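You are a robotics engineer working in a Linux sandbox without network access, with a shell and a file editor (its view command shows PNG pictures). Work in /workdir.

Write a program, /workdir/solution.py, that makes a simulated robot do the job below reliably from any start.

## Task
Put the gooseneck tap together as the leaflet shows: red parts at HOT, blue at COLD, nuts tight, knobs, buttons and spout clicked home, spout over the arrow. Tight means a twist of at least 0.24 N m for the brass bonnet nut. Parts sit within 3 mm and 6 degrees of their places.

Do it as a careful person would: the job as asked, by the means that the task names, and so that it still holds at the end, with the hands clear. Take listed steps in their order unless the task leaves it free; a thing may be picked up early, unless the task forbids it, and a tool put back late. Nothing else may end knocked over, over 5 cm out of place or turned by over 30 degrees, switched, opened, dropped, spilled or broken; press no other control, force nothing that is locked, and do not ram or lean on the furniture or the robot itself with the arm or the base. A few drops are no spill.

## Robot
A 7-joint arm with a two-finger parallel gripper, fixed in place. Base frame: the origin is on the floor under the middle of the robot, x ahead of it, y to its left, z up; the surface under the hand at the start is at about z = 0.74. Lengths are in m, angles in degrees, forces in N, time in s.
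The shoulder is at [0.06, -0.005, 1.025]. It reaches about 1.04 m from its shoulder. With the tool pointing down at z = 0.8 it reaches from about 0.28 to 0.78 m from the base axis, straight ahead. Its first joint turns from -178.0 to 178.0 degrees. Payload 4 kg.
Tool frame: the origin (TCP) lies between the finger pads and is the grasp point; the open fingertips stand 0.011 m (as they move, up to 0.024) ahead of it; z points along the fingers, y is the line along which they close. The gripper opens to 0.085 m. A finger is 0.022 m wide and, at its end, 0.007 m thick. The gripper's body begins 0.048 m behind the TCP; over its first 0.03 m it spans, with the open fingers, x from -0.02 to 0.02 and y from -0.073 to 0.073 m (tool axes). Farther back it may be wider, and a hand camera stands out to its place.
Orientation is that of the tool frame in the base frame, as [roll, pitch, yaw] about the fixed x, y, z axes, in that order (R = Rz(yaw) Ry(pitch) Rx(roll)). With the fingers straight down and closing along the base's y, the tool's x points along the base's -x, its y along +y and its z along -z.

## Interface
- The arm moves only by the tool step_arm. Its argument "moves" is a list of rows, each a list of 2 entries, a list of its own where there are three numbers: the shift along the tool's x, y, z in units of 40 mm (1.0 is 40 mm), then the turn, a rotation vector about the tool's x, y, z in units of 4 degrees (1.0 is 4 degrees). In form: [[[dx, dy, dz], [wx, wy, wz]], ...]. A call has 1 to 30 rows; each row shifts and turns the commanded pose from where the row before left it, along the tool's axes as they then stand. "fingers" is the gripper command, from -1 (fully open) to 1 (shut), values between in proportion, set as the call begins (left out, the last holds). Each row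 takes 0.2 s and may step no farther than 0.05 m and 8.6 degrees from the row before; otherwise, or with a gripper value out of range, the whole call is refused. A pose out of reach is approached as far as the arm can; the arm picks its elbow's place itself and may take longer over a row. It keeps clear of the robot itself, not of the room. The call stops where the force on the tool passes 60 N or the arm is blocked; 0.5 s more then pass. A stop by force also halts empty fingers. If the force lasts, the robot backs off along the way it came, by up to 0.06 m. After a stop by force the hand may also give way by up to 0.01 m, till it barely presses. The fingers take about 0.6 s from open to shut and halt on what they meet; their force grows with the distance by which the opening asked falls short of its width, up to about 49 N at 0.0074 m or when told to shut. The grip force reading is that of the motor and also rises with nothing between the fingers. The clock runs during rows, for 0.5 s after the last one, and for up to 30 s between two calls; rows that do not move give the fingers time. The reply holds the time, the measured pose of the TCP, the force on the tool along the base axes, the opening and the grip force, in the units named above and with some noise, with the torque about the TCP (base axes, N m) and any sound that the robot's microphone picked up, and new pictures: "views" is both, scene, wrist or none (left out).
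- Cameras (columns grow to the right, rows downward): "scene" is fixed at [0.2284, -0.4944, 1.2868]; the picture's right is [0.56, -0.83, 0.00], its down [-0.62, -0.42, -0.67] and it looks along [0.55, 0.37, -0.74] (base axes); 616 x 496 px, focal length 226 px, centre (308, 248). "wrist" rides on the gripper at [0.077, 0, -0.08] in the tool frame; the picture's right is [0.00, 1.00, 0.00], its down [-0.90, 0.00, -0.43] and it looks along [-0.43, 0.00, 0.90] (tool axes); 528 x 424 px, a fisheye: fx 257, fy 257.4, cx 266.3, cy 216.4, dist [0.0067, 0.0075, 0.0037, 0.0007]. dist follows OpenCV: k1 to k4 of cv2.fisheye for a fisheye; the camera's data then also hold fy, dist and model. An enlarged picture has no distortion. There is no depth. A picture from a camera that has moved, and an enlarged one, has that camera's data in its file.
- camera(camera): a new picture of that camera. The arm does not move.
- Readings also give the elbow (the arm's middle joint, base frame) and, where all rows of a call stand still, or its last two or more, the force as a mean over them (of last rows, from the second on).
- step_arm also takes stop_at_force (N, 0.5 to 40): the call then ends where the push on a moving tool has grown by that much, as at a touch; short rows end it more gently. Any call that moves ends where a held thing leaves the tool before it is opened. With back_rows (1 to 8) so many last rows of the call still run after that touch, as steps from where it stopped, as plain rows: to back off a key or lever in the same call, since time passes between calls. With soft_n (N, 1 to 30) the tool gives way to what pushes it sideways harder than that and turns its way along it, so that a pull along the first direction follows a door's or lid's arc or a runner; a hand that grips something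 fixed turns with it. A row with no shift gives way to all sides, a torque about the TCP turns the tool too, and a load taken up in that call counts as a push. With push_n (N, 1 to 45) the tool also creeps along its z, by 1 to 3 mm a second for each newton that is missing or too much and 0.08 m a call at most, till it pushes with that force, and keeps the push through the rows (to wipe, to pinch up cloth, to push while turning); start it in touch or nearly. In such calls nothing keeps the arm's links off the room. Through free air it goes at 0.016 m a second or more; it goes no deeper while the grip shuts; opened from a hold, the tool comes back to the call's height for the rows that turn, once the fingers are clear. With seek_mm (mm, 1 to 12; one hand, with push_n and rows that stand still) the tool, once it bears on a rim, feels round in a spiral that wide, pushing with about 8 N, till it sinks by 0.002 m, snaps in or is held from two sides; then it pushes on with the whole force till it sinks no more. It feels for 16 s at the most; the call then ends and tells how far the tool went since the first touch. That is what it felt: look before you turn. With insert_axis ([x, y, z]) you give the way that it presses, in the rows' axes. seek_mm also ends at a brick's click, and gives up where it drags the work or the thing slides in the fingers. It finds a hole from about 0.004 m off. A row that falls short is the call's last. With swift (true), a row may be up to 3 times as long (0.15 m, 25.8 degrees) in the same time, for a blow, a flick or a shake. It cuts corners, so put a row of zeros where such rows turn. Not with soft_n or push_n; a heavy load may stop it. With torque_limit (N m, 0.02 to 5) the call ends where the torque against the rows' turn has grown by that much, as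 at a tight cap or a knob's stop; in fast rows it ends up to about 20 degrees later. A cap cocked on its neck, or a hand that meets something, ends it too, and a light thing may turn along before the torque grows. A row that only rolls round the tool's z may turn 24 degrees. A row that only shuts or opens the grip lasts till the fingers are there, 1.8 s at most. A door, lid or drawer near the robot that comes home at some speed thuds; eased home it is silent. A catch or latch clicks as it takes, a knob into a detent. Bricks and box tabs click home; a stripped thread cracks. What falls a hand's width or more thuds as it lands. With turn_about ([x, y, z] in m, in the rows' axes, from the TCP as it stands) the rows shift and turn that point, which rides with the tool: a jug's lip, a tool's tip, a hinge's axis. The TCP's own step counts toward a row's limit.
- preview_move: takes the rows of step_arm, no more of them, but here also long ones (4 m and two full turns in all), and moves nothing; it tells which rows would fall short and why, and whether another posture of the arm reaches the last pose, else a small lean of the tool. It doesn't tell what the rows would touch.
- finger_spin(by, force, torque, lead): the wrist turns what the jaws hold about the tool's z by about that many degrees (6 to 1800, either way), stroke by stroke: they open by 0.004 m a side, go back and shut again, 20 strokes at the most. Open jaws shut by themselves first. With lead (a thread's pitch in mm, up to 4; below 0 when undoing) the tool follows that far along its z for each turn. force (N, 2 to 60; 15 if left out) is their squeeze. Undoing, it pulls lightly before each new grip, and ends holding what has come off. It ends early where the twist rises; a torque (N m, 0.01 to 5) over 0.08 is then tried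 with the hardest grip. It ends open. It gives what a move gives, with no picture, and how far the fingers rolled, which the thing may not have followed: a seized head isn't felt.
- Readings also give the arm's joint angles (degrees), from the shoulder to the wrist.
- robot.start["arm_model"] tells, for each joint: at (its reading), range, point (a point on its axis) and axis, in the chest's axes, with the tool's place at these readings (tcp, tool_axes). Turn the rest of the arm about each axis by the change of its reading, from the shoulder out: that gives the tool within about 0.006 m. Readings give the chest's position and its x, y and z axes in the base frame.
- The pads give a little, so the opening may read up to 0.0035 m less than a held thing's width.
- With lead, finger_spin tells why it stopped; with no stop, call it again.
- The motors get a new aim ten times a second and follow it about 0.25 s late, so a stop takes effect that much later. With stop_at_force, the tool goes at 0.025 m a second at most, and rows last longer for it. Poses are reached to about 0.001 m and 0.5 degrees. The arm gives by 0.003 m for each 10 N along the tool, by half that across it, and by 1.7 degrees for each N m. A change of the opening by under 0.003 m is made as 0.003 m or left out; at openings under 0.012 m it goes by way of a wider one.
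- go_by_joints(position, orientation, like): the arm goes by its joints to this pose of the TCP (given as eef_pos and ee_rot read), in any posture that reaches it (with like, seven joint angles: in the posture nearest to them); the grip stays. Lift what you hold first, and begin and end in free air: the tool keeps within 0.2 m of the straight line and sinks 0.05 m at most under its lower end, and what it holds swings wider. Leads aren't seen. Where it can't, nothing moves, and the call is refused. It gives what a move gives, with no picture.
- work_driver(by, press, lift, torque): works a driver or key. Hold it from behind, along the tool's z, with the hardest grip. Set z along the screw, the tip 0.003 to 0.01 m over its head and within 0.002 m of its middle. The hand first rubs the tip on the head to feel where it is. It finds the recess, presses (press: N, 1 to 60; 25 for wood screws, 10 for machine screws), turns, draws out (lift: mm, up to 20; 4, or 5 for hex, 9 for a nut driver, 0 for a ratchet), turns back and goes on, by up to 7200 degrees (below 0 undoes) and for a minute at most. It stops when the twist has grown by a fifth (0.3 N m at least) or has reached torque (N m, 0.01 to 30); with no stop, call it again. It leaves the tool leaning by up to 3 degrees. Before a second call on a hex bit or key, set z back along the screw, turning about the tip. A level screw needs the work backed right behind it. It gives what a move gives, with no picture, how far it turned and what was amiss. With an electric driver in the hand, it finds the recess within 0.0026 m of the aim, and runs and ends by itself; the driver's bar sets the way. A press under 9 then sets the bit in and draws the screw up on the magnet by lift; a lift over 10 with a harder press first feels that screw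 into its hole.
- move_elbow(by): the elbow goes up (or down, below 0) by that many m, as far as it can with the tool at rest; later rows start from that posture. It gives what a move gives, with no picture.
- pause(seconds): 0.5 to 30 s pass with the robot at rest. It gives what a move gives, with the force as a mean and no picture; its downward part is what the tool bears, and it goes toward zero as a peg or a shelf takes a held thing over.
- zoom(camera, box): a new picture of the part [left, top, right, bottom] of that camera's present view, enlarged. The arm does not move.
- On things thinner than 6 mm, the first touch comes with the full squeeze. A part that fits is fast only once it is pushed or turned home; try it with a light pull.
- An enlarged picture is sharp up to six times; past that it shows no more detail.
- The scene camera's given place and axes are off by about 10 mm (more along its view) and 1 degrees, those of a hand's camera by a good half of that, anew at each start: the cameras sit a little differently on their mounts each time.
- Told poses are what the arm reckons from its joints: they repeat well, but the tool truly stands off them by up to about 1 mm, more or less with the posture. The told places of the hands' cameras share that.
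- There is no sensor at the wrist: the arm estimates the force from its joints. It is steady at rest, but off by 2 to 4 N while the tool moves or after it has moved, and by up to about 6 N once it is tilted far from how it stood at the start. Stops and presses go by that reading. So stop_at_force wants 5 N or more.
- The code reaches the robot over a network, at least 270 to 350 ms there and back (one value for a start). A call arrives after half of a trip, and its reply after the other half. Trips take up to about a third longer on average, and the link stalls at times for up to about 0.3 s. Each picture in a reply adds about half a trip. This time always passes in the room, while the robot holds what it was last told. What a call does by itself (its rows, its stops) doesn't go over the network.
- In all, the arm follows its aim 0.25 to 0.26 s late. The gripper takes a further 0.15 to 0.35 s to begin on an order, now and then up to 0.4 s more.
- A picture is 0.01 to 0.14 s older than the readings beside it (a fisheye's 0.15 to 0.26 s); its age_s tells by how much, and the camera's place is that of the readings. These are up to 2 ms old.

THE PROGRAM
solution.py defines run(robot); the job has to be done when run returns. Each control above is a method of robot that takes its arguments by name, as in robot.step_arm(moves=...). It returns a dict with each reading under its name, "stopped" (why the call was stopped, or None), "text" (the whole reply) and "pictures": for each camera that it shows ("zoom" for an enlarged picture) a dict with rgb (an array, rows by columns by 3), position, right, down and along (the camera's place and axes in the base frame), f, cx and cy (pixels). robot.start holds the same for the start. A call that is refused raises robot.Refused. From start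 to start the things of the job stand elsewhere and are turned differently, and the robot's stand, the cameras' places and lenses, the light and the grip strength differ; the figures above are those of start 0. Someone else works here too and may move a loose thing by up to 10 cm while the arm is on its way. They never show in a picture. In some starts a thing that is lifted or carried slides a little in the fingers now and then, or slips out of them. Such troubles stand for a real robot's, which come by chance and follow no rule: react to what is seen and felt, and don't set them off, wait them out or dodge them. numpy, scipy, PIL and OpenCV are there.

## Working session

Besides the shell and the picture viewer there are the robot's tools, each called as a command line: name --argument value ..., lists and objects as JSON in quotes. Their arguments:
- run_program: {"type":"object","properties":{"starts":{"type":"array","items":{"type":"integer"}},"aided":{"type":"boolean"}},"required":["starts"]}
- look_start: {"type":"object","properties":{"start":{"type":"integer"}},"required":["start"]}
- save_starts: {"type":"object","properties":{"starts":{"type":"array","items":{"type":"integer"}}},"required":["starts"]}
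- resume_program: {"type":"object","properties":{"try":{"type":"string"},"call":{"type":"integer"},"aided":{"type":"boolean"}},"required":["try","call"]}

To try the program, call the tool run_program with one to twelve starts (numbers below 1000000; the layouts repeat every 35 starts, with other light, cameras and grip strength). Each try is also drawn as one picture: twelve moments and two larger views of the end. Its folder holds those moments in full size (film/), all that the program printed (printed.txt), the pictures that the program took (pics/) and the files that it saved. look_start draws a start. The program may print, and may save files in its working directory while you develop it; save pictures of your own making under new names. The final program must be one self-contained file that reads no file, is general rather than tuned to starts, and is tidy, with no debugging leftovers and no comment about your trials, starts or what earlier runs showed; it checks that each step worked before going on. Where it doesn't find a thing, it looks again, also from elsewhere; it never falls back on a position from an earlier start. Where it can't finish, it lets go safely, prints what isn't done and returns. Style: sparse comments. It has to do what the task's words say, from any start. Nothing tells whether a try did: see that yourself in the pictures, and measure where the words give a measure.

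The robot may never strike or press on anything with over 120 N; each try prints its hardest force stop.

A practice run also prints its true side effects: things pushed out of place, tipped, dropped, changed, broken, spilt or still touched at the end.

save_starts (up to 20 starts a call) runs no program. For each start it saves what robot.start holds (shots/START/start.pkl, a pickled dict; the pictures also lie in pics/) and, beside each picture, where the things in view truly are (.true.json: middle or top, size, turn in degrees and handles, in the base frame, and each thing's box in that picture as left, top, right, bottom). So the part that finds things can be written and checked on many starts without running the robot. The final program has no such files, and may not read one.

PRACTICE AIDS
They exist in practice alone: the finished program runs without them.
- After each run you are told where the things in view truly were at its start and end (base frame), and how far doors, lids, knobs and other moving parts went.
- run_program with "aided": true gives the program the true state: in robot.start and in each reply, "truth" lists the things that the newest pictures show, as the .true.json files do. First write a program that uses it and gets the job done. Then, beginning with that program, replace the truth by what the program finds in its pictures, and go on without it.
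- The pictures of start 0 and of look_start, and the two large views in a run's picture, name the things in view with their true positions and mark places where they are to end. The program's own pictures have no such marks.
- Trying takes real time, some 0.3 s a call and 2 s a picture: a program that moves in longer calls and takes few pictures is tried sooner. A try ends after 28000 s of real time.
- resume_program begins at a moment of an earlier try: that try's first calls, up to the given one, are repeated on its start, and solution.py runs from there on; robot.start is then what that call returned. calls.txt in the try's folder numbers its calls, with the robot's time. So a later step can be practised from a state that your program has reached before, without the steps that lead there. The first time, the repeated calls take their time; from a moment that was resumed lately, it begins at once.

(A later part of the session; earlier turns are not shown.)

View /workdir/tmp/a.png

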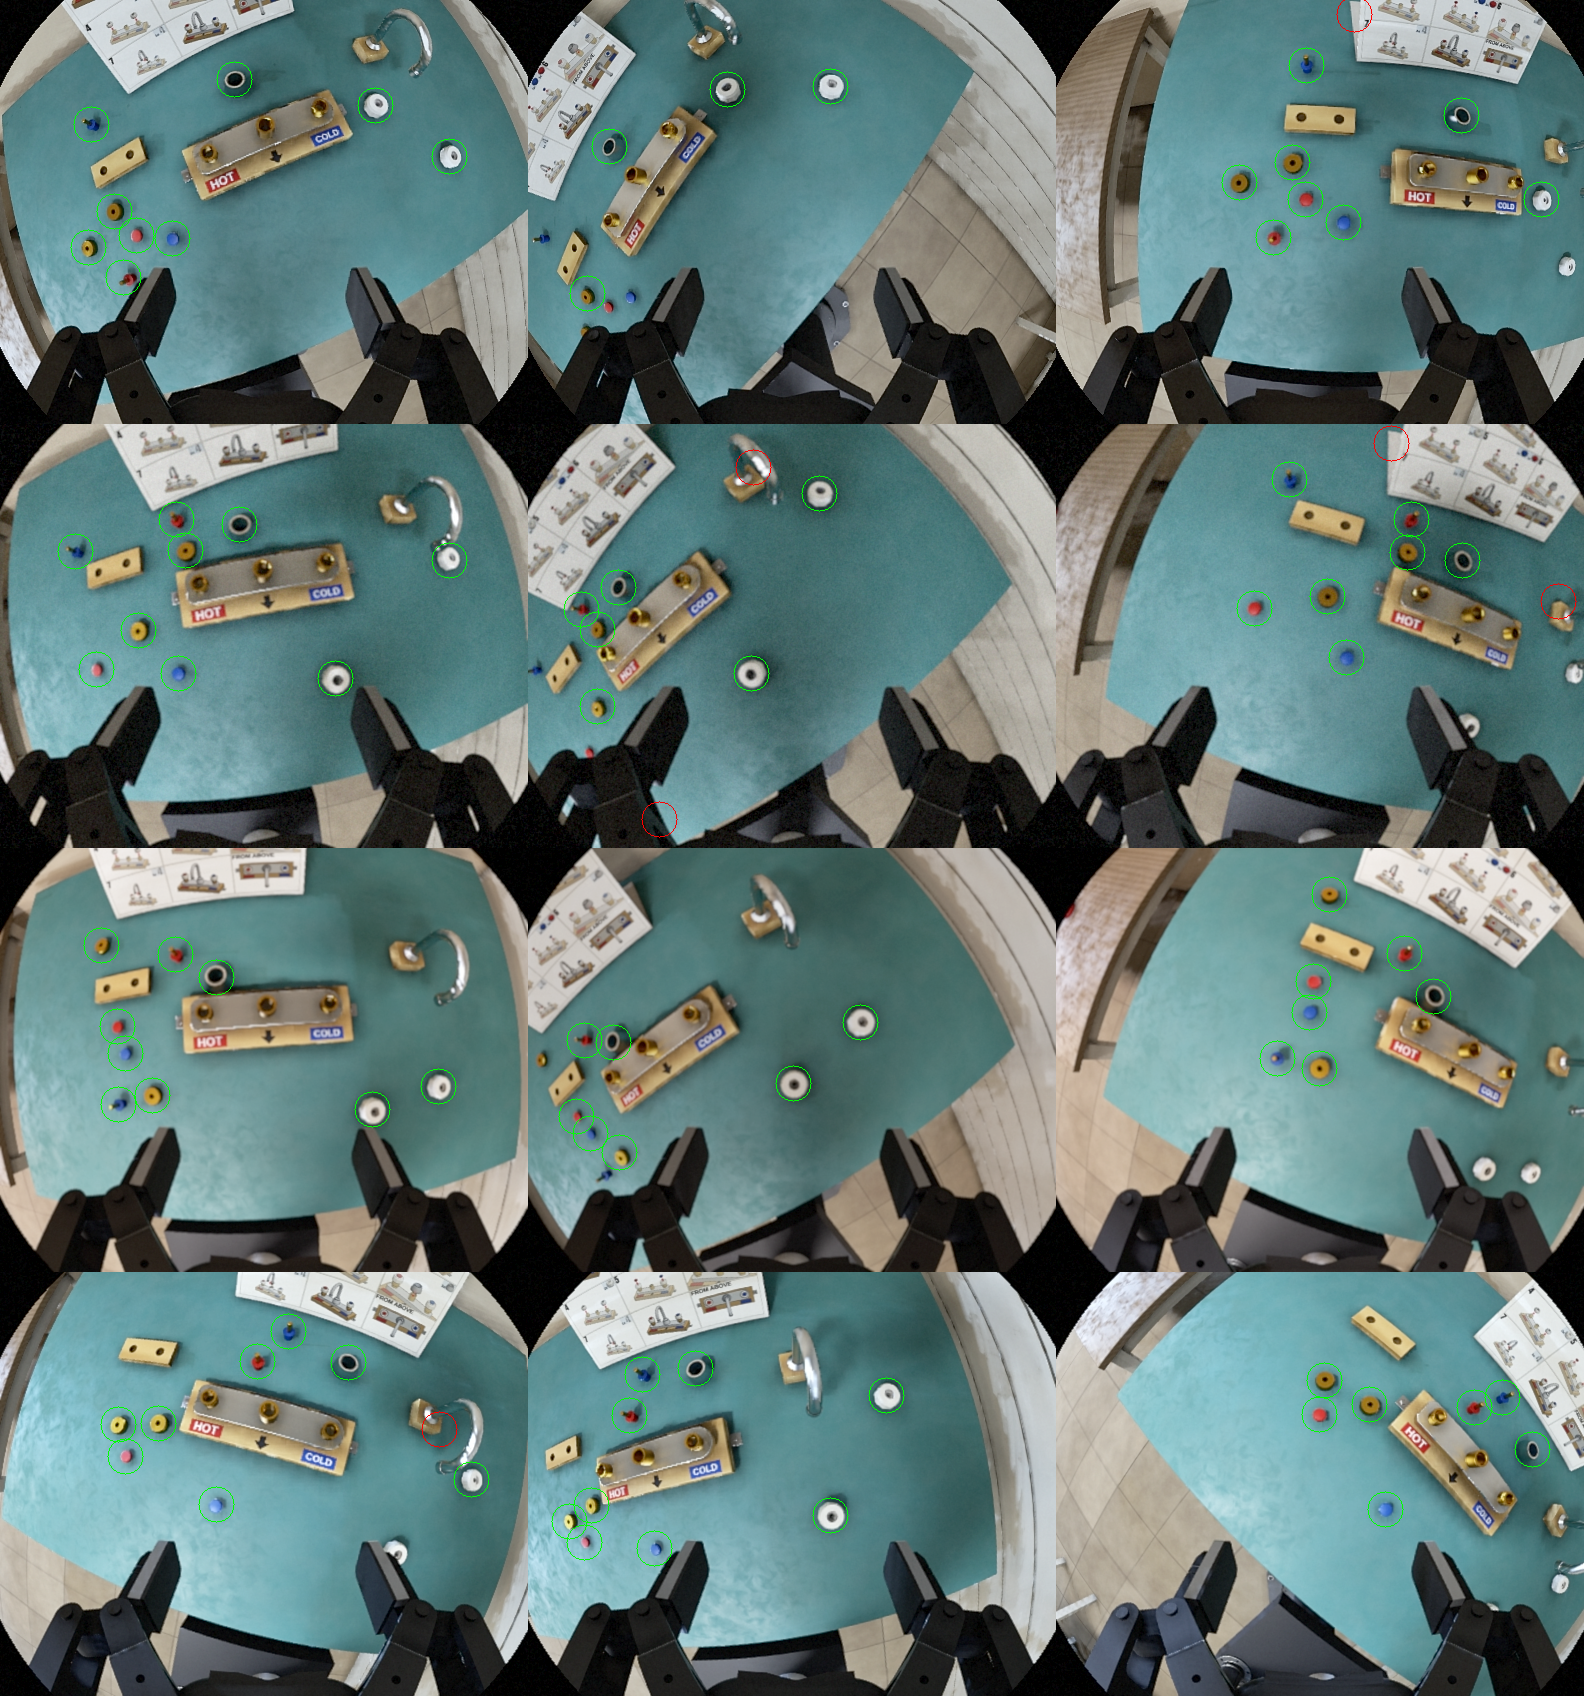

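```bash
cd /workdir && cat dev/e6.py dev/e7.py dev/e8.py dev/e9.py dev/e10.py | cut -c1-230; for r in 009 010 011 012 014 015; do echo "== $r"; cut -c1-200 runs/${r}_start0/printed.txt | tail -22; done
```

```text
def run(robot):
    robot.start.update(robot.pause(seconds=0.5)); 
    a=Arm(robot); S=SEAT[0]
    a.go(a.p+[0,0,0.08],fingers=-0.7)
    a.go(None,down(200))
    meas(a,S+[0,0,0.005],[0.0166],'n0')
    a.go([0.59,-0.38,0.9],down(250))
    a.go([0.59,-0.42,0.86],down(270))
    a.go([0.59,-0.483,0.84],down(300),hold=2)
    C=meas(a,[0.59,-0.483,0.771],[0.0202,0.0101],'k')
    a.go([C[0],C[1],0.748+tip(0.046)],hold=2)
    r=a.grip(0); assert r['opening']>0.03
    a.go(a.p+[0,0,0.06])
    a.go([0.58,-0.43,0.86]);a.go([0.58,-0.4,0.89])
    a.go([S[0],S[1],0.89],down(180),hold=2)
    K=meas(a,a.p+[0,0,0.001],[0.0202,0.0101],'h0'); off=K-pose_of(a.r)[0]; print(off)
    a.go([S[0]-off[0],S[1]-off[1],0.846+0.031-off[2]],hold=2)
    a.go(a.p-[0,0,0.035],step=0.002,stop_at_force=8,hold=2); tr(a,'knob')
    a.zoom(a.p-[0,0,0.02],0.04,'h1')
    for f in (10,20,30,40):
        r=a.note(robot.step_arm(moves=[Z]*10,push_n=f)); print('push',f,brief(r),extra(r)); tr(a,'knob')
    a.zoom(a.p-[0,0,0.02],0.04,'h2')
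    a.p,a.R=pose_of(a.r)
    a.grip(0.065)
    a.go(a.p+[0,0,0.049],step=0.05,hold=2);a.p,a.R=pose_of(a.r); a.go([S[0],S[1],0.9],down(180),hold=2)
    K=meas(a,[S[0],S[1],0.852],[0.0202,0.0101],'h3'); tr(a,'knob')
    a.go([0.546,0.055,0.89],fingers=0)
    a.go([0.546,0.055,0.83],hold=2)
    C=meas(a,[0.546,0.055,0.755],[0.0102],'b')
    a.go([C[0],C[1],0.747+tip(0.024)],hold=2)
    a.grip(0)
    a.go([C[0],C[1],0.9])
    a.go([K[0],K[1],0.9],hold=2)
    B=meas(a,a.p-[0,0,0.016],[0.0102],'h4'); off=B-pose_of(a.r)[0]; print(off)
    a.go([K[0]-off[0],K[1]-off[1],K[2]+0.018-off[2]],hold=2)
    a.go(a.p-[0,0,0.02],step=0.002,stop_at_force=6,hold=2); tr(a,'red index')
    for f in (10,20,30):
        r=a.note(robot.step_arm(moves=[Z]*10,push_n=f)); print('push',f,brief(r),extra(r)); tr(a,'red index')
    a.zoom(a.p-[0,0,0.02],0.04,'h5')
    a.p,a.R=pose_of(a.r)
    a.grip(0.045)
    a.go(a.p+[0,0,0.049],step=0.05,hold=2);a.p,a.R=pose_of(a.r); a.go([S[0],S[1],0.91],down(180),hold=2); a.zoom(K,0.03,'h6'); tr(a,'red index')
    a.go([0.72,-0.243,0.9],fingers=-0.7)
    a.go([0.739,-0.243,0.84],hold=2)
    C=meas(a,[0.739,-0.243,0.772],[0.0192,0.0156],'c')
    a.go([C[0],C[1],0.743+tip(0.05)],hold=2)
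    a.grip(0); tr(a,'collar')
    a.go([C[0],C[1],0.87])
    S=SEAT[1]
    a.go([S[0],S[1],0.87],hold=2)
    B=meas(a,a.p+[0,0,0.007],[0.0192,0.0156],'h7'); off=B-pose_of(a.r)[0]; print(off)
    a.go([S[0]-off[0],S[1]-off[1],S[2]+0.035-off[2]],hold=2)
    a.go(a.p-[0,0,0.06],step=0.002,stop_at_force=6,hold=2); tr(a,'collar')
    a.zoom(a.p-[0,0,0.02],0.04,'h8')
def run(robot):
    a=Arm(robot)
    r=a.note(robot.go_by_joints(position=[0.5,-0.2,1.0],orientation=eul(down(180)),like=[20,20,0,80,0,80,0]))
    a.p,a.R=np.array([0.5,-0.2,1.0]),down(180)
    c=robot.start['pictures']['scene']['position']
    P=np.array([0.55,-0.2,1.05])
    d=P+[0,0,0.08]-c; yaw=np.degrees(np.arctan2(d[1],d[0])); el=np.degrees(np.arctan2(-d[2],np.hypot(d[0],d[1])))
    R=down(yaw+180,0)
    R=Rz(yaw)@Ry(el)@Rz(180)@np.diag([-1.,1,-1])
    a.go(P,R,hold=2); a.zoom(P-R[:,2]*0.1,0.17,'g0','scene')
    a.grip(0.036); a.zoom(P-R[:,2]*0.1,0.17,'g1','scene')
    R=R@Rz(90)
    a.go(P,R,hold=2); a.zoom(P-R[:,2]*0.1,0.17,'g2','scene')
    a.grip(0.085); R=R@Rz(90)
    a.go(P,R,hold=2); a.zoom(P-R[:,2]*0.1,0.17,'g3','scene')
    a.go([0.55,-0.3,1.0],down(270))
    a.go([0.66,-0.33,0.90],down(270,-10)@Ry(0) if 0 else Rz(-90)@Ry(-50)@Rz(180)@np.diag([-1.,1,-1]),hold=2,views='both')
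    a.zoom([0.667,-0.55,0.85],0.11,'sp4')
def run(robot):
    robot.start.update(robot.pause(seconds=0.5)); robot.start['pictures']=robot.camera(camera='scene')['pictures']
    a=Arm(robot); S=SEAT[1]
    a.grip(0.065); a.go(a.p+[0,0,0.12],hold=2); a.p,a.R=pose_of(a.r)
    tr(a,'collar')
    R=Ry(-28)@down(180)
    ph=np.radians(28)
    G=np.array([0.7185-0.055-0.055*np.sin(ph),-0.55,0.861+0.055*np.cos(ph)])-R[:,2]*0.003
    a.go([0.56,-0.35,1.0],R,fingers=-0.2)
    a.go(G-R[:,2]*0.06,R,hold=2,views='both')
    a.go(G,hold=2); a.grip(0); tr(a,'goose')
    a.go(G+[0,0,0.04],step=0.01,hold=2); tr(a,'goose')
    a.zoom([0.72,-0.55,0.81],0.04,'h0','scene')
    a.zoom([0.72,-0.55,0.81],0.06,'h1')
    a.go(G+[-0.06,0.1,0.09],hold=2)
    D=np.array([S[0]-0.7195,S[1]+0.55,0.824-0.743+0.004])
    a.go(G+D+[0,0,0.01],hold=2); tr(a,'goose')
    a.go(G+D,hold=2)
    a.zoom(S+[0,0,0.02],0.04,'h2','scene'); a.zoom(S+[0,0,0.02],0.06,'h3')
    a.go(a.p-[0,0,0.04],step=0.002,stop_at_force=6,hold=2); tr(a,'goose')
    a.zoom(S+[0,0,0.02],0.04,'h4','scene')
    for f in (10,20,30,40,45):
        r=a.note(robot.step_arm(moves=[Z]*10,push_n=f)); print('push',f,brief(r),extra(r)); tr(a,'goose')
        if 'snap' in r['text']: break
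    a.zoom(S+[0,0,0.02],0.04,'h5','scene')
def run(robot):
    robot.start.update(robot.pause(seconds=0.5)); robot.start['pictures']=robot.camera(camera='scene')['pictures']
    a=Arm(robot); S=SEAT[1]
    a.grip(0.065); a.go(a.p+[0,0,0.12],hold=2); a.p,a.R=pose_of(a.r)
    R=down(-70,47)
    P=np.array([0.55,-0.33,1.0])
    r=a.note(robot.go_by_joints(position=list(P),orientation=eul(R),like=[15,30,0,80,0,60,-130])); print(r['joint angles'])
    a.p,a.R=P,R
    G=np.array([0.7185,-0.55,0.835])
    a.go(G-R[:,2]*0.08,R,hold=2,views='both',fingers=0.0); print(a.r['joint angles'])
    a.zoom([0.72,-0.55,0.78],0.05,'h0')
    a.go(G,hold=2,stop_at_force=8); a.grip(0); tr(a,'goose')
    a.zoom([0.72,-0.55,0.78],0.04,'h1')
    a.zoom([0.68,-0.50,0.88],0.12,'s1','scene')
    a.go(G+[0,0,0.04],step=0.01,hold=2); tr(a,'goose')
    a.zoom([0.72,-0.55,0.81],0.04,'h2')
    D=np.array([S[0]-0.7195,S[1]+0.55,0.824-0.743+0.004])
    a.go(G+[0,0,0.14]); a.go(G+D+[0,0,0.055]); print(a.r['joint angles'])
    a.go(G+D+[0,0,0.004],hold=2,views='both'); tr(a,'goose')
    a.zoom(S+[0,0,0.015],0.04,'h3'); a.zoom(S+[0,0,0.02],0.04,'s3','scene')
    a.go(a.p-[0,0,0.045],step=0.002,stop_at_force=7,hold=2); tr(a,'goose')
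    a.zoom(S+[0,0,0.005],0.04,'h4'); a.zoom(S+[0,0.03,0.06],0.13,'s4','scene')
    ax=list(R.T@[0,0,-1])
    for f in (10,15,20,25,30):
        r=a.note(robot.step_arm(moves=[Z]*8,push_n=f,insert_axis=ax)); print('push',f,brief(r),extra(r)); tr(a,'goose')
        if 'snap' in r['text']: break
    a.zoom(S+[0,0,0.005],0.04,'h5')
def run(robot):
    robot.start.update(robot.pause(seconds=0.5)); robot.start['pictures']=robot.camera(camera='scene')['pictures']
    a=Arm(robot); S=SEAT[1]
    a.grip(0.045); tr(a,'goose'); a.go(a.p-a.R[:,2]*0.07+[0,0,0.02]); a.go(a.p+[0,0,0.12]); tr(a,'goose')
    R=down(180); P=np.array([0.53,-0.22,1.03])
    r=a.note(robot.go_by_joints(position=list(P),orientation=eul(R),like=[15,30,0,80,0,60,0])); print(r['joint angles'])
    a.p,a.R=P,R
    a.go([S[0],S[1],1.0],hold=2,views='both')
    a.zoom(S+[0,0,0.01],0.04,'h0')
    a.go([S[0]+0.002,S[1],0.915],step=0.004,stop_at_force=6,hold=2,views='both'); tr(a,'goose')
    a.zoom(S+[0,0,0.12],0.08,'s1','scene')
    a.p,a.R=pose_of(a.r); a.go(a.p+[0,0,0.003])
    a.grip(0); tr(a,'goose')
    a.zoom(S+[0,0,0.01],0.04,'h1')
    for f in (15,25,30,35,45):
        r=a.note(robot.step_arm(moves=[Z]*8,push_n=f)); print('push',f,brief(r),extra(r)); tr(a,'goose')
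        if 'snap' in r['text']: break
    a.zoom(S+[0,0,0.01],0.04,'h5'); a.zoom(S+[0,0,0.12],0.08,'s5','scene')
    r=a.note(robot.step_arm(moves=[Z]*8,push_n=45)); print('push',f,brief(r),extra(r)); tr(a,'goose')
    a.grip(0.06); a.p,a.R=pose_of(a.r); a.go(a.p+[0,0,0.049],step=0.05);  a.p,a.R=pose_of(a.r); a.go(a.p+[0,0,0.06]); tr(a,'goose')
    a.go([S[0]-0.055,S[1]+0.004,1.0],down(180)); a.go([S[0]-0.055,S[1]+0.004,0.968],hold=2); a.grip(0); tr(a,'goose')
    a.go([S[0]-0.055,S[1]-0.01,0.968],step=0.003,hold=2); tr(a,'goose')
    a.grip(0.06); a.go(a.p+[0,0,0.06]); tr(a,'goose')
== 009
push 10 t=249.8 p=[0.6237,-0.1451,0.8421] r=[179.9,-0.1,0.3] F=[-2.2,-0.2,9.9] T=[0.02,0.29,0.12] w=0.0237 g=49.2 st=None mean force: [-1.93, -0.11, 9.04] ## stops so far: 1
   TRUE red index button [0.625, -0.145, 0.83] yaw 92.0 tilt 71 [0.816, 0.844]
push 20 t=253.0 p=[0.6237,-0.1451,0.8421] r=[179.7,-0.1,0.3] F=[-5.9,1.0,20.9] T=[-0.04,0.49,0.12] w=0.0237 g=48.9 st=None mean force: [-5.45, 0.87, 19.13] ## stops so far: 1
   TRUE red index button [0.625, -0.145, 0.83] yaw 92.0 tilt 71 [0.816, 0.844]
push 30 t=256.3 p=[0.6237,-0.1451,0.842] r=[179.6,0.0,0.2] F=[-9.1,2.0,30.0] T=[-0.08,0.63,0.12] w=0.0237 g=49.3 st=None mean force: [-8.86, 1.8, 28.79] ## stops so far: 1
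   TRUE red index button [0.625, -0.145, 0.83] yaw 92.0 tilt 71 [0.816, 0.844]
grip 0.045 t=259.4 p=[0.6238,-0.1451,0.8421] r=[179.6,0.0,0.2] F=[1.4,-1.6,1.6] T=[0.19,0.23,0.09] w=0.0448 g=0.1 st=None mean force: [1.58, -1.6, 1.84] ## stops so far: 1
 go [ 0.6237 -0.1451  0.882 ] -> t=261.1 p=[0.6234,-0.1455,0.8621] r=[-179.9,-0.2,0.3] F=[2.8,-1.6,0.2] T=[0.04,0.49,0.15] w=0.0448 g=0.0 st=None mean force: [2.02, -1.55, 0.77] ## stops so far: 1
   TRUE red index button [0.835, -0.167, 0.747] yaw 132.0 tilt 180 [0.74, 0.755]
 go [ 0.739 -0.243  0.9  ] -> t=264.9 p=[0.7371,-0.2428,0.8787] r=[179.9,-0.4,0.2] F=[0.5,-1.4,1.0] T=[0.13,0.11,-0.02] w=0.0729 g=0.0 st=None stops so far: 1
 go [ 0.739 -0.243  0.84 ] -> t=266.6 p=[0.7387,-0.2424,0.8193] r=[-179.9,-0.1,0.2] F=[3.0,-0.3,1.0] T=[0.12,0.35,-0.03] w=0.0729 g=0.0 st=None mean force: [1.73, -0.38, 0.44] ## stops so far: 1
meas c [ 0.735 -0.239  0.772] 0.0 [ 0.7349 -0.2388  0.7721] 0.0
 go [ 0.7349 -0.2388  0.7642] -> t=269.2 p=[0.7364,-0.2389,0.7548] r=[180.0,-0.6,0.4] F=[-2.4,-1.4,14.4] T=[0.37,0.46,-0.01] w=0.071 g=5.1 st=None mean force: [-3.01, -0.58, 14.27] ## stops so far: 1
grip 0 t=271.3 p=[0.7396,-0.2362,0.7629] r=[-180.0,-0.6,0.6] F=[-1.4,-0.3,3.7] T=[-0.02,0.15,0.17] w=0.0 g=35.7 st=stopped in row 1: the held thing left the tool; the commanded pose is now the measure
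   TRUE chrome spout collar [0.695, -0.214, 0.756] yaw 82.0 tilt 0 [0.74, 0.772]
 go [ 0.7349 -0.2388  0.87  ] -> t=273.2 p=[0.7388,-0.2378,0.8673] r=[-180.0,-0.7,0.5] F=[-0.9,0.8,1.7] T=[-0.27,-0.26,0.0] w=0.0 g=35.8 st=None stops so far: 1
 go [ 0.6097 -0.2496  0.87  ] -> t=275.5 p=[0.6139,-0.2485,0.8669] r=[180.0,-0.8,0.6] F=[0.2,0.1,2.0] T=[0.01,0.06,0.05] w=0.0 g=35.6 st=None mean force: [0.49, -1.01, 1.05] ## stops so far: 1
meas h7 [ 0.6057 -0.246   0.877 ] -0.01 [ 0.604  -0.2462  0.8754] 0.158
[-0.0099  0.0023  0.0085]
 go [ 0.6196 -0.2519  0.8505] -> t=277.4 p=[0.6244,-0.2507,0.8468] r=[180.0,-0.7,0.6] F=[0.1,-0.4,2.1] T=[0.01,-0.14,0.12] w=0.0 g=36.0 st=None mean force: [0.71, -0.2, 1.38] ## stops so far: 1
 go [ 0.6196 -0.2519  0.7905] -> t=279.2 p=[0.6245,-0.2509,0.8449] r=[180.0,-0.7,0.6] F=[0.6,-0.4,1.7] T=[0.0,0.11,0.0] w=0.0 g=35.9 st=stopped in row 5: the force on the tool changed by as much as wa
   TRUE chrome spout collar [0.695, -0.214, 0.756] yaw 82.0 tilt 0 [0.74, 0.772]
== 010
   TRUE red index button [0.61, -0.148, 0.853] yaw 90.0 tilt 0 [0.846, 0.861]
push 20 t=259.4 p=[0.6086,-0.1484,0.8767] r=[179.9,-0.3,-0.1] F=[-5.2,-0.4,20.3] T=[0.26,0.36,0.02] w=0.0241 g=48.4 st=None mean force: [-5.05, -0.44, 19.03]
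   TRUE red index button [0.61, -0.148, 0.853] yaw 90.0 tilt 0 [0.846, 0.861]
push 30 t=262.6 p=[0.6084,-0.1479,0.8758] r=[179.9,-0.5,-0.1] F=[-7.7,0.9,29.3] T=[0.19,0.41,0.05] w=0.0241 g=48.5 st=None mean force: [-7.48, 0.88, 28.53] ## heard: snap
   TRUE red index button [0.61, -0.148, 0.852] yaw 90.0 tilt 0 [0.845, 0.86]
grip 0.045 t=265.8 p=[0.6083,-0.1479,0.8757] r=[179.9,-0.6,-0.1] F=[0.6,-1.2,2.9] T=[0.1,0.27,0.08] w=0.0451 g=0.0 st=None mean force: [0.89, -1.24, 3.38]
 go [ 0.6084 -0.1479  0.9248] -> t=267.2 p=[0.6092,-0.1483,0.9065] r=[180.0,0.1,-0.1] F=[1.2,-0.7,0.0] T=[0.02,0.08,-0.1] w=0.0451 g=0.0 st=None mean force: [1.13, -0.97, 1.04]
 go [ 0.6096 -0.148   0.91  ] -> t=268.6 p=[0.6087,-0.1484,0.9098] r=[180.0,0.1,-0.1] F=[-0.4,-0.1,0.6] T=[0.16,-0.09,0.01] w=0.0451 g=0.1 st=None mean force: [-0.09, -0.22, 0.63]
   TRUE red index button [0.61, -0.148, 0.852] yaw 90.0 tilt 0 [0.845, 0.86]
 go [ 0.72  -0.243  0.9  ] -> t=271.3 p=[0.7192,-0.2433,0.9006] r=[-179.7,-0.3,-0.1] F=[1.0,1.1,1.3] T=[-0.3,0.07,0.24] w=0.0725 g=0.1 st=None 
 go [ 0.739 -0.243  0.84 ] -> t=272.9 p=[0.7389,-0.2428,0.8403] r=[-179.7,-0.3,-0.1] F=[-0.5,-1.1,1.5] T=[0.28,-0.02,0.2] w=0.0725 g=0.1 st=None mean force: [0.51, -0.92, 0.98]
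meas c [ 0.7374 -0.2426  0.772 ] 0.95 [ 0.7372 -0.2427  0.7717] 0.015
 go [ 0.7372 -0.2427  0.7642] -> t=275.0 p=[0.7374,-0.2422,0.7639] r=[-179.7,-0.3,-0.1] F=[-0.2,-1.8,0.1] T=[0.24,0.08,-0.16] w=0.0722 g=0.1 st=None mean force: [0.11, -1.52, -0.12]
grip 0 t=277.1 p=[0.7378,-0.2425,0.7645] r=[-179.8,-0.3,-0.1] F=[0.1,-1.8,0.2] T=[0.39,0.1,-0.15] w=0.0496 g=48.3 st=None mean force: [0.02, -1.78, 0.28]
   TRUE chrome spout collar [0.739, -0.243, 0.756] yaw 82.0 tilt 0 [0.74, 0.772]
 go [ 0.7372 -0.2427  0.87  ] -> t=279.1 p=[0.7369,-0.2425,0.8698] r=[-179.8,-0.3,-0.1] F=[-0.2,-1.6,-0.5] T=[0.24,-0.08,0.08] w=0.0496 g=48.9 st=None 
 go [ 0.6097 -0.2496  0.87  ] -> t=281.6 p=[0.6089,-0.2495,0.8695] r=[-179.7,-0.3,-0.1] F=[1.6,-0.6,-0.3] T=[-0.1,0.22,0.1] w=0.0496 g=48.4 st=None mean force: [0.81, -0.47, -0.29]
meas h7 [ 0.6077 -0.2496  0.877 ] 0.8 [ 0.6084 -0.2496  0.8774] 0.046
[-0.0005 -0.0001  0.0079]
 go [ 0.6102 -0.2495  0.8511] -> t=283.5 p=[0.6103,-0.2495,0.8508] r=[-179.7,-0.3,-0.1] F=[0.5,0.2,1.1] T=[-0.23,0.17,0.07] w=0.0496 g=48.8 st=None mean force: [0.59, 0.15, 0.61]
 go [ 0.6102 -0.2495  0.7911] -> t=288.6 p=[0.6098,-0.2498,0.8146] r=[-179.8,-0.3,-0.1] F=[0.9,-0.5,3.4] T=[-0.1,0.32,-0.02] w=0.0496 g=48.7 st=stopped in row 21: the force on the tool changed by as m
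   TRUE chrome spout collar [0.611, -0.25, 0.806] yaw 82.0 tilt 0 [0.79, 0.822]
== 011
 go [ 0.55 -0.2   1.05] -> t=13.0 p=[0.5502,-0.2001,1.0502] r=[-179.8,19.7,42.7] F=[0.3,-0.4,0.6] T=[-0.1,0.19,0.07] w=0.0851 g=0.1 st=None mean force: [0.56, -0.74, 1.22]
grip 0.036 t=14.9 p=[0.5501,-0.2002,1.0505] r=[-179.8,19.7,42.6] F=[0.4,-0.4,0.6] T=[-0.11,0.21,0.07] w=0.0363 g=0.1 st=None mean force: [0.43, -0.51, 0.69]
 go [ 0.55 -0.2   1.05] -> t=19.0 p=[0.5499,-0.2003,1.05] r=[160.2,0.0,-47.6] F=[1.2,-0.2,0.8] T=[-0.05,0.39,-0.02] w=0.0363 g=0.1 st=None mean force: [1.01, -0.23, 0.96]
grip 0.085 t=21.0 p=[0.5498,-0.2003,1.0501] r=[160.2,0.1,-47.6] F=[1.3,0.1,1.3] T=[-0.08,0.39,-0.01] w=0.0851 g=0.1 st=None mean force: [1.29, -0.05, 1.05]
 go [ 0.55 -0.2   1.05] -> t=24.6 p=[0.5497,-0.2004,1.0494] r=[179.9,-19.7,-137.6] F=[0.7,-1.2,1.3] T=[0.04,0.14,-0.03] w=0.0851 g=0.1 st=None mean force: [0.67, -1.07, 1.0]
 go [ 0.55 -0.3   1.  ] -> t=29.0 p=[0.549,-0.2772,1.0108] r=[-175.9,-3.2,119.3] F=[0.2,-0.4,1.1] T=[-0.01,0.09,0.16] w=0.0851 g=0.1 st=None out of reach, approached as far as the arm can: row 14 (row
 go [ 0.66 -0.33  0.9 ] -> t=30.0 p=[0.5489,-0.2772,1.0096] r=[-175.9,-3.2,118.9] F=[0.1,-0.5,1.6] T=[0.03,0.01,0.29] w=0.0851 g=0.2 st=None out of reach, approached as far as the arm can: row 1 (row 
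== 012
grip 0.065 t=292.2 p=[0.6095,-0.2498,0.8145] r=[-179.8,-0.3,-0.1] F=[1.5,-0.3,3.1] T=[-0.11,0.36,-0.02] w=0.0655 g=0.1 st=None mean force: [1.3, -0.39, 3.04]
 go [ 0.6095 -0.2498  0.9345] -> t=294.0 p=[0.6102,-0.2494,0.935] r=[-179.8,-0.3,-0.1] F=[0.4,-0.8,-0.2] T=[-0.12,0.03,0.11] w=0.0655 g=0.0 st=None mean force: [0.01, -0.09, 0.37]
   TRUE chrome spout collar [0.611, -0.25, 0.806] yaw 82.0 tilt 0 [0.79, 0.822]
 go [ 0.56 -0.35  1.  ] -> t=296.8 p=[0.5612,-0.3494,0.9992] r=[179.6,-27.8,0.5] F=[0.8,0.9,-0.1] T=[0.11,0.08,-0.18] w=0.0514 g=0.1 st=None 
 go [ 0.6081 -0.55    0.9652] -> t=300.0 p=[0.6093,-0.5496,0.9659] r=[179.6,-27.8,0.4] F=[1.4,1.6,0.0] T=[-0.13,0.08,-0.27] w=0.0514 g=0.1 st=None mean force: [0.11, 1.14, 1.08]
 go [ 0.6363 -0.55    0.9122] -> t=301.9 p=[0.637,-0.5494,0.9123] r=[179.6,-27.8,0.4] F=[0.8,-0.5,-0.2] T=[0.13,-0.03,-0.02] w=0.0514 g=0.2 st=None mean force: [1.15, -0.56, -0.24]
grip 0 t=304.0 p=[0.637,-0.5494,0.9126] r=[179.6,-27.8,0.4] F=[1.4,-0.7,-0.1] T=[0.13,-0.09,0.02] w=0.0189 g=48.5 st=None mean force: [1.17, -0.43, 0.03]
   TRUE gooseneck spout [0.667, -0.55, 0.835] yaw -90.0 tilt 1 [0.743, 0.927]
 go [ 0.6363 -0.55    0.9522] -> t=306.7 p=[0.637,-0.5492,0.9524] r=[180.0,-27.9,0.2] F=[0.1,0.4,-1.4] T=[-0.02,-0.07,-0.23] w=0.0189 g=48.7 st=None mean force: [0.39, 0.31, -0.7]
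   TRUE gooseneck spout [0.667, -0.549, 0.875] yaw -90.0 tilt 2 [0.783, 0.967]
Traceback (most recent call last):
  File "solution.py", line 175, in run
    a.zoom([0.72,-0.55,0.81],0.04,'h0','scene')
    ~~~~~~^^^^^^^^^^^^^^^^^^^^^^^^^^^^^^^^^^^^^
  File "solution.py", line 51, in zoom
    c=s.robot.start['pictures']['scene'] if ref is None else ref
      ~~~~~~~~~~~~~~~~~~~~~~~~~^^^^^^^^^
KeyError: 'scene'
== 014
 go [ 0.7185 -0.55    0.835 ] -> t=310.3 p=[0.7182,-0.5498,0.8351] r=[179.8,46.8,110.0] F=[2.1,1.3,2.7] T=[0.19,0.5,-0.46] w=0.0425 g=0.1 st=None mean force: [2.1, 0.96, 2.01]
grip 0 t=311.7 p=[0.7191,-0.5494,0.8347] r=[179.4,46.8,109.7] F=[4.7,1.1,0.4] T=[0.01,0.35,-0.58] w=0.0189 g=48.3 st=None mean force: [3.4, 0.95, 1.46]
   TRUE gooseneck spout [0.667, -0.549, 0.836] yaw -90.0 tilt 1 [0.744, 0.927]
 go [ 0.7185 -0.55    0.875 ] -> t=315.3 p=[0.7184,-0.5497,0.875] r=[179.7,46.9,109.9] F=[1.4,1.3,0.1] T=[0.07,0.33,-0.44] w=0.0189 g=49.4 st=None mean force: [1.26, 1.19, -0.3]
   TRUE gooseneck spout [0.666, -0.55, 0.876] yaw -90.0 tilt 1 [0.785, 0.967]
 go [ 0.7185 -0.55    0.975 ] -> t=317.6 p=[0.7185,-0.5504,0.9729] r=[-179.8,46.7,110.2] F=[0.8,0.5,-1.1] T=[0.07,0.16,-0.37] w=0.0185 g=49.2 st=None 
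 go [ 0.6087 -0.2496  0.975 ] -> t=320.1 p=[0.6087,-0.2498,0.9746] r=[-179.9,47.1,110.2] F=[1.5,-0.1,0.9] T=[0.3,0.34,-0.39] w=0.0185 g=48.6 st=None 
[-9.3, 32.8, -7.1, 95.7, -113.9, -51.6, -109.8]
 go [ 0.6087 -0.2496  0.924 ] -> t=321.7 p=[0.6088,-0.2497,0.9239] r=[-179.9,47.1,110.2] F=[0.7,-0.6,-1.0] T=[0.02,0.12,-0.33] w=0.0185 g=48.6 st=None mean force: [1.05, -0.51, -0.69]
   TRUE gooseneck spout [0.556, -0.248, 0.921] yaw -87.0 tilt 3 [0.829, 1.013]
 go [ 0.6087 -0.2496  0.879 ] -> t=328.4 p=[0.6098,-0.2501,0.891] r=[179.9,47.0,110.0] F=[2.3,0.0,0.6] T=[0.21,0.11,-0.35] w=0.0185 g=48.2 st=stopped in row 21: the force on the tool changed by as muc
   TRUE gooseneck spout [0.557, -0.249, 0.888] yaw -87.0 tilt 3 [0.795, 0.98]
push 10 t=332.2 p=[0.6096,-0.2502,0.8905] r=[179.6,47.0,109.8] F=[1.4,0.4,7.0] T=[0.13,0.09,-0.26] w=0.0185 g=48.8 st=None mean force: [1.54, 0.26, 6.7]
   TRUE gooseneck spout [0.556, -0.249, 0.887] yaw -87.0 tilt 3 [0.794, 0.979]
push 15 t=335.1 p=[0.6098,-0.2507,0.8879] r=[179.6,46.9,109.8] F=[1.0,0.5,13.8] T=[0.37,0.6,-0.34] w=0.0185 g=49.2 st=None mean force: [1.29, 0.31, 11.4]
   TRUE gooseneck spout [0.557, -0.249, 0.885] yaw -87.0 tilt 2 [0.792, 0.977]
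push 20 t=337.9 p=[0.6098,-0.2508,0.8874] r=[179.4,47.0,109.6] F=[1.3,-0.5,18.5] T=[0.58,0.59,-0.34] w=0.0185 g=48.4 st=None mean force: [0.77, 0.16, 17.99]
   TRUE gooseneck spout [0.557, -0.249, 0.884] yaw -88.0 tilt 2 [0.792, 0.976]
push 25 t=340.8 p=[0.6098,-0.2508,0.8874] r=[179.3,47.2,109.5] F=[0.0,0.3,23.0] T=[0.6,0.63,-0.34] w=0.0185 g=49.0 st=None mean force: [0.11, 0.15, 22.24]
   TRUE gooseneck spout [0.557, -0.249, 0.884] yaw -88.0 tilt 2 [0.792, 0.976]
push 30 t=343.6 p=[0.6117,-0.2534,0.8867] r=[179.7,47.4,109.6] F=[0.4,-0.1,28.8] T=[0.17,0.9,-0.53] w=0.0185 g=48.5 st=None mean force: [0.89, -0.17, 27.01] ## heard: snap
   TRUE gooseneck spout [0.558, -0.252, 0.885] yaw -88.0 tilt 0 [0.794, 0.975]
== 015
   TRUE gooseneck spout [0.555, -0.25, 0.884] yaw -90.0 tilt 3 [0.79, 0.977]
push 15 t=362.1 p=[0.6117,-0.2498,0.9167] r=[-180.0,0.3,-0.1] F=[-2.3,-0.5,15.4] T=[0.38,0.5,-0.02] w=0.0189 g=49.2 st=None mean force: [-1.88, -0.68, 13.41]
   TRUE gooseneck spout [0.555, -0.25, 0.883] yaw -90.0 tilt 3 [0.79, 0.977]
push 25 t=365.0 p=[0.613,-0.25,0.9164] r=[-180.0,0.1,-0.1] F=[-2.3,0.8,24.0] T=[0.25,0.61,0.1] w=0.0189 g=48.9 st=None mean force: [-2.34, 0.23, 23.31]
   TRUE gooseneck spout [0.556, -0.25, 0.883] yaw -90.0 tilt 2 [0.791, 0.976]
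push 30 t=367.9 p=[0.6159,-0.2497,0.9154] r=[179.8,-0.5,0.1] F=[-0.3,1.1,30.7] T=[0.21,0.65,0.17] w=0.0189 g=49.3 st=None mean force: [-0.65, 1.19, 28.9] ## heard: snap
   TRUE gooseneck spout [0.558, -0.25, 0.885] yaw -90.0 tilt 0 [0.794, 0.975]
push 30 t=371.6 p=[0.6167,-0.2498,0.9027] r=[179.9,-1.1,0.0] F=[-1.6,0.8,37.4] T=[0.45,0.41,0.06] w=0.0189 g=48.8 st=None mean force: [-2.09, 2.76, 37.55]
   TRUE gooseneck spout [0.558, -0.25, 0.885] yaw -90.0 tilt 0 [0.794, 0.975]
grip 0.06 t=374.8 p=[0.6166,-0.2498,0.9023] r=[179.9,-1.0,0.0] F=[0.7,-1.1,2.7] T=[0.15,0.18,0.1] w=0.0603 g=0.0 st=None mean force: [0.8, -1.13, 2.67]
 go [ 0.6166 -0.2498  0.9513] -> t=375.8 p=[0.6134,-0.2501,0.9238] r=[-179.9,-0.1,0.0] F=[1.5,-0.5,2.3] T=[0.02,0.3,0.16] w=0.0603 g=0.0 st=None 
 go [ 0.6134 -0.2501  0.9838] -> t=377.0 p=[0.6129,-0.25,0.9834] r=[-179.9,0.1,0.0] F=[0.5,-1.0,-0.2] T=[0.07,-0.06,0.02] w=0.0603 g=0.1 st=None 
   TRUE gooseneck spout [0.558, -0.25, 0.885] yaw -90.0 tilt 0 [0.794, 0.975]
 go [ 0.5547 -0.2456  1.    ] -> t=378.7 p=[0.5543,-0.2445,0.9993] r=[-179.9,0.0,0.0] F=[0.0,-1.2,-0.4] T=[0.03,0.16,-0.01] w=0.0603 g=0.2 st=None 
 go [ 0.5547 -0.2456  0.968 ] -> t=380.1 p=[0.5543,-0.2453,0.9674] r=[-179.9,0.2,0.0] F=[1.9,-0.6,2.5] T=[-0.07,0.26,-0.06] w=0.0603 g=0.2 st=None mean force: [1.09, -0.71, 1.63]
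grip 0 t=381.9 p=[0.5536,-0.2495,0.968] r=[179.8,0.1,-0.2] F=[-0.6,-7.1,-1.1] T=[-0.08,-0.25,0.05] w=0.0185 g=48.5 st=None mean force: [0.61, -4.39, 0.54]
   TRUE gooseneck spout [0.558, -0.25, 0.885] yaw -90.0 tilt 0 [0.794, 0.975]
 go [ 0.5547 -0.2596  0.968 ] -> t=384.5 p=[0.5537,-0.2498,0.9679] r=[-179.6,0.2,0.1] F=[-6.9,12.2,0.7] T=[-0.22,-0.23,-0.14] w=0.0189 g=49.1 st=None mean force: [-7.23, 12.09, 0.63]
   TRUE gooseneck spout [0.558, -0.25, 0.885] yaw -90.0 tilt 0 [0.794, 0.975]
grip 0.06 t=387.0 p=[0.5542,-0.2498,0.9681] r=[-179.7,0.1,0.1] F=[-0.3,-0.3,-0.1] T=[0.03,-0.03,0.11] w=0.0599 g=0.1 st=None mean force: [-0.91, -0.09, -0.35]
 go [ 0.5547 -0.2596  1.028 ] -> t=388.3 p=[0.554,-0.2588,1.028] r=[179.9,-0.2,0.0] F=[0.8,-1.5,1.9] T=[0.16,0.13,-0.03] w=0.0599 g=0.0 st=None 
   TRUE gooseneck spout [0.558, -0.25, 0.885] yaw -90.0 tilt 0 [0.794, 0.975]
```

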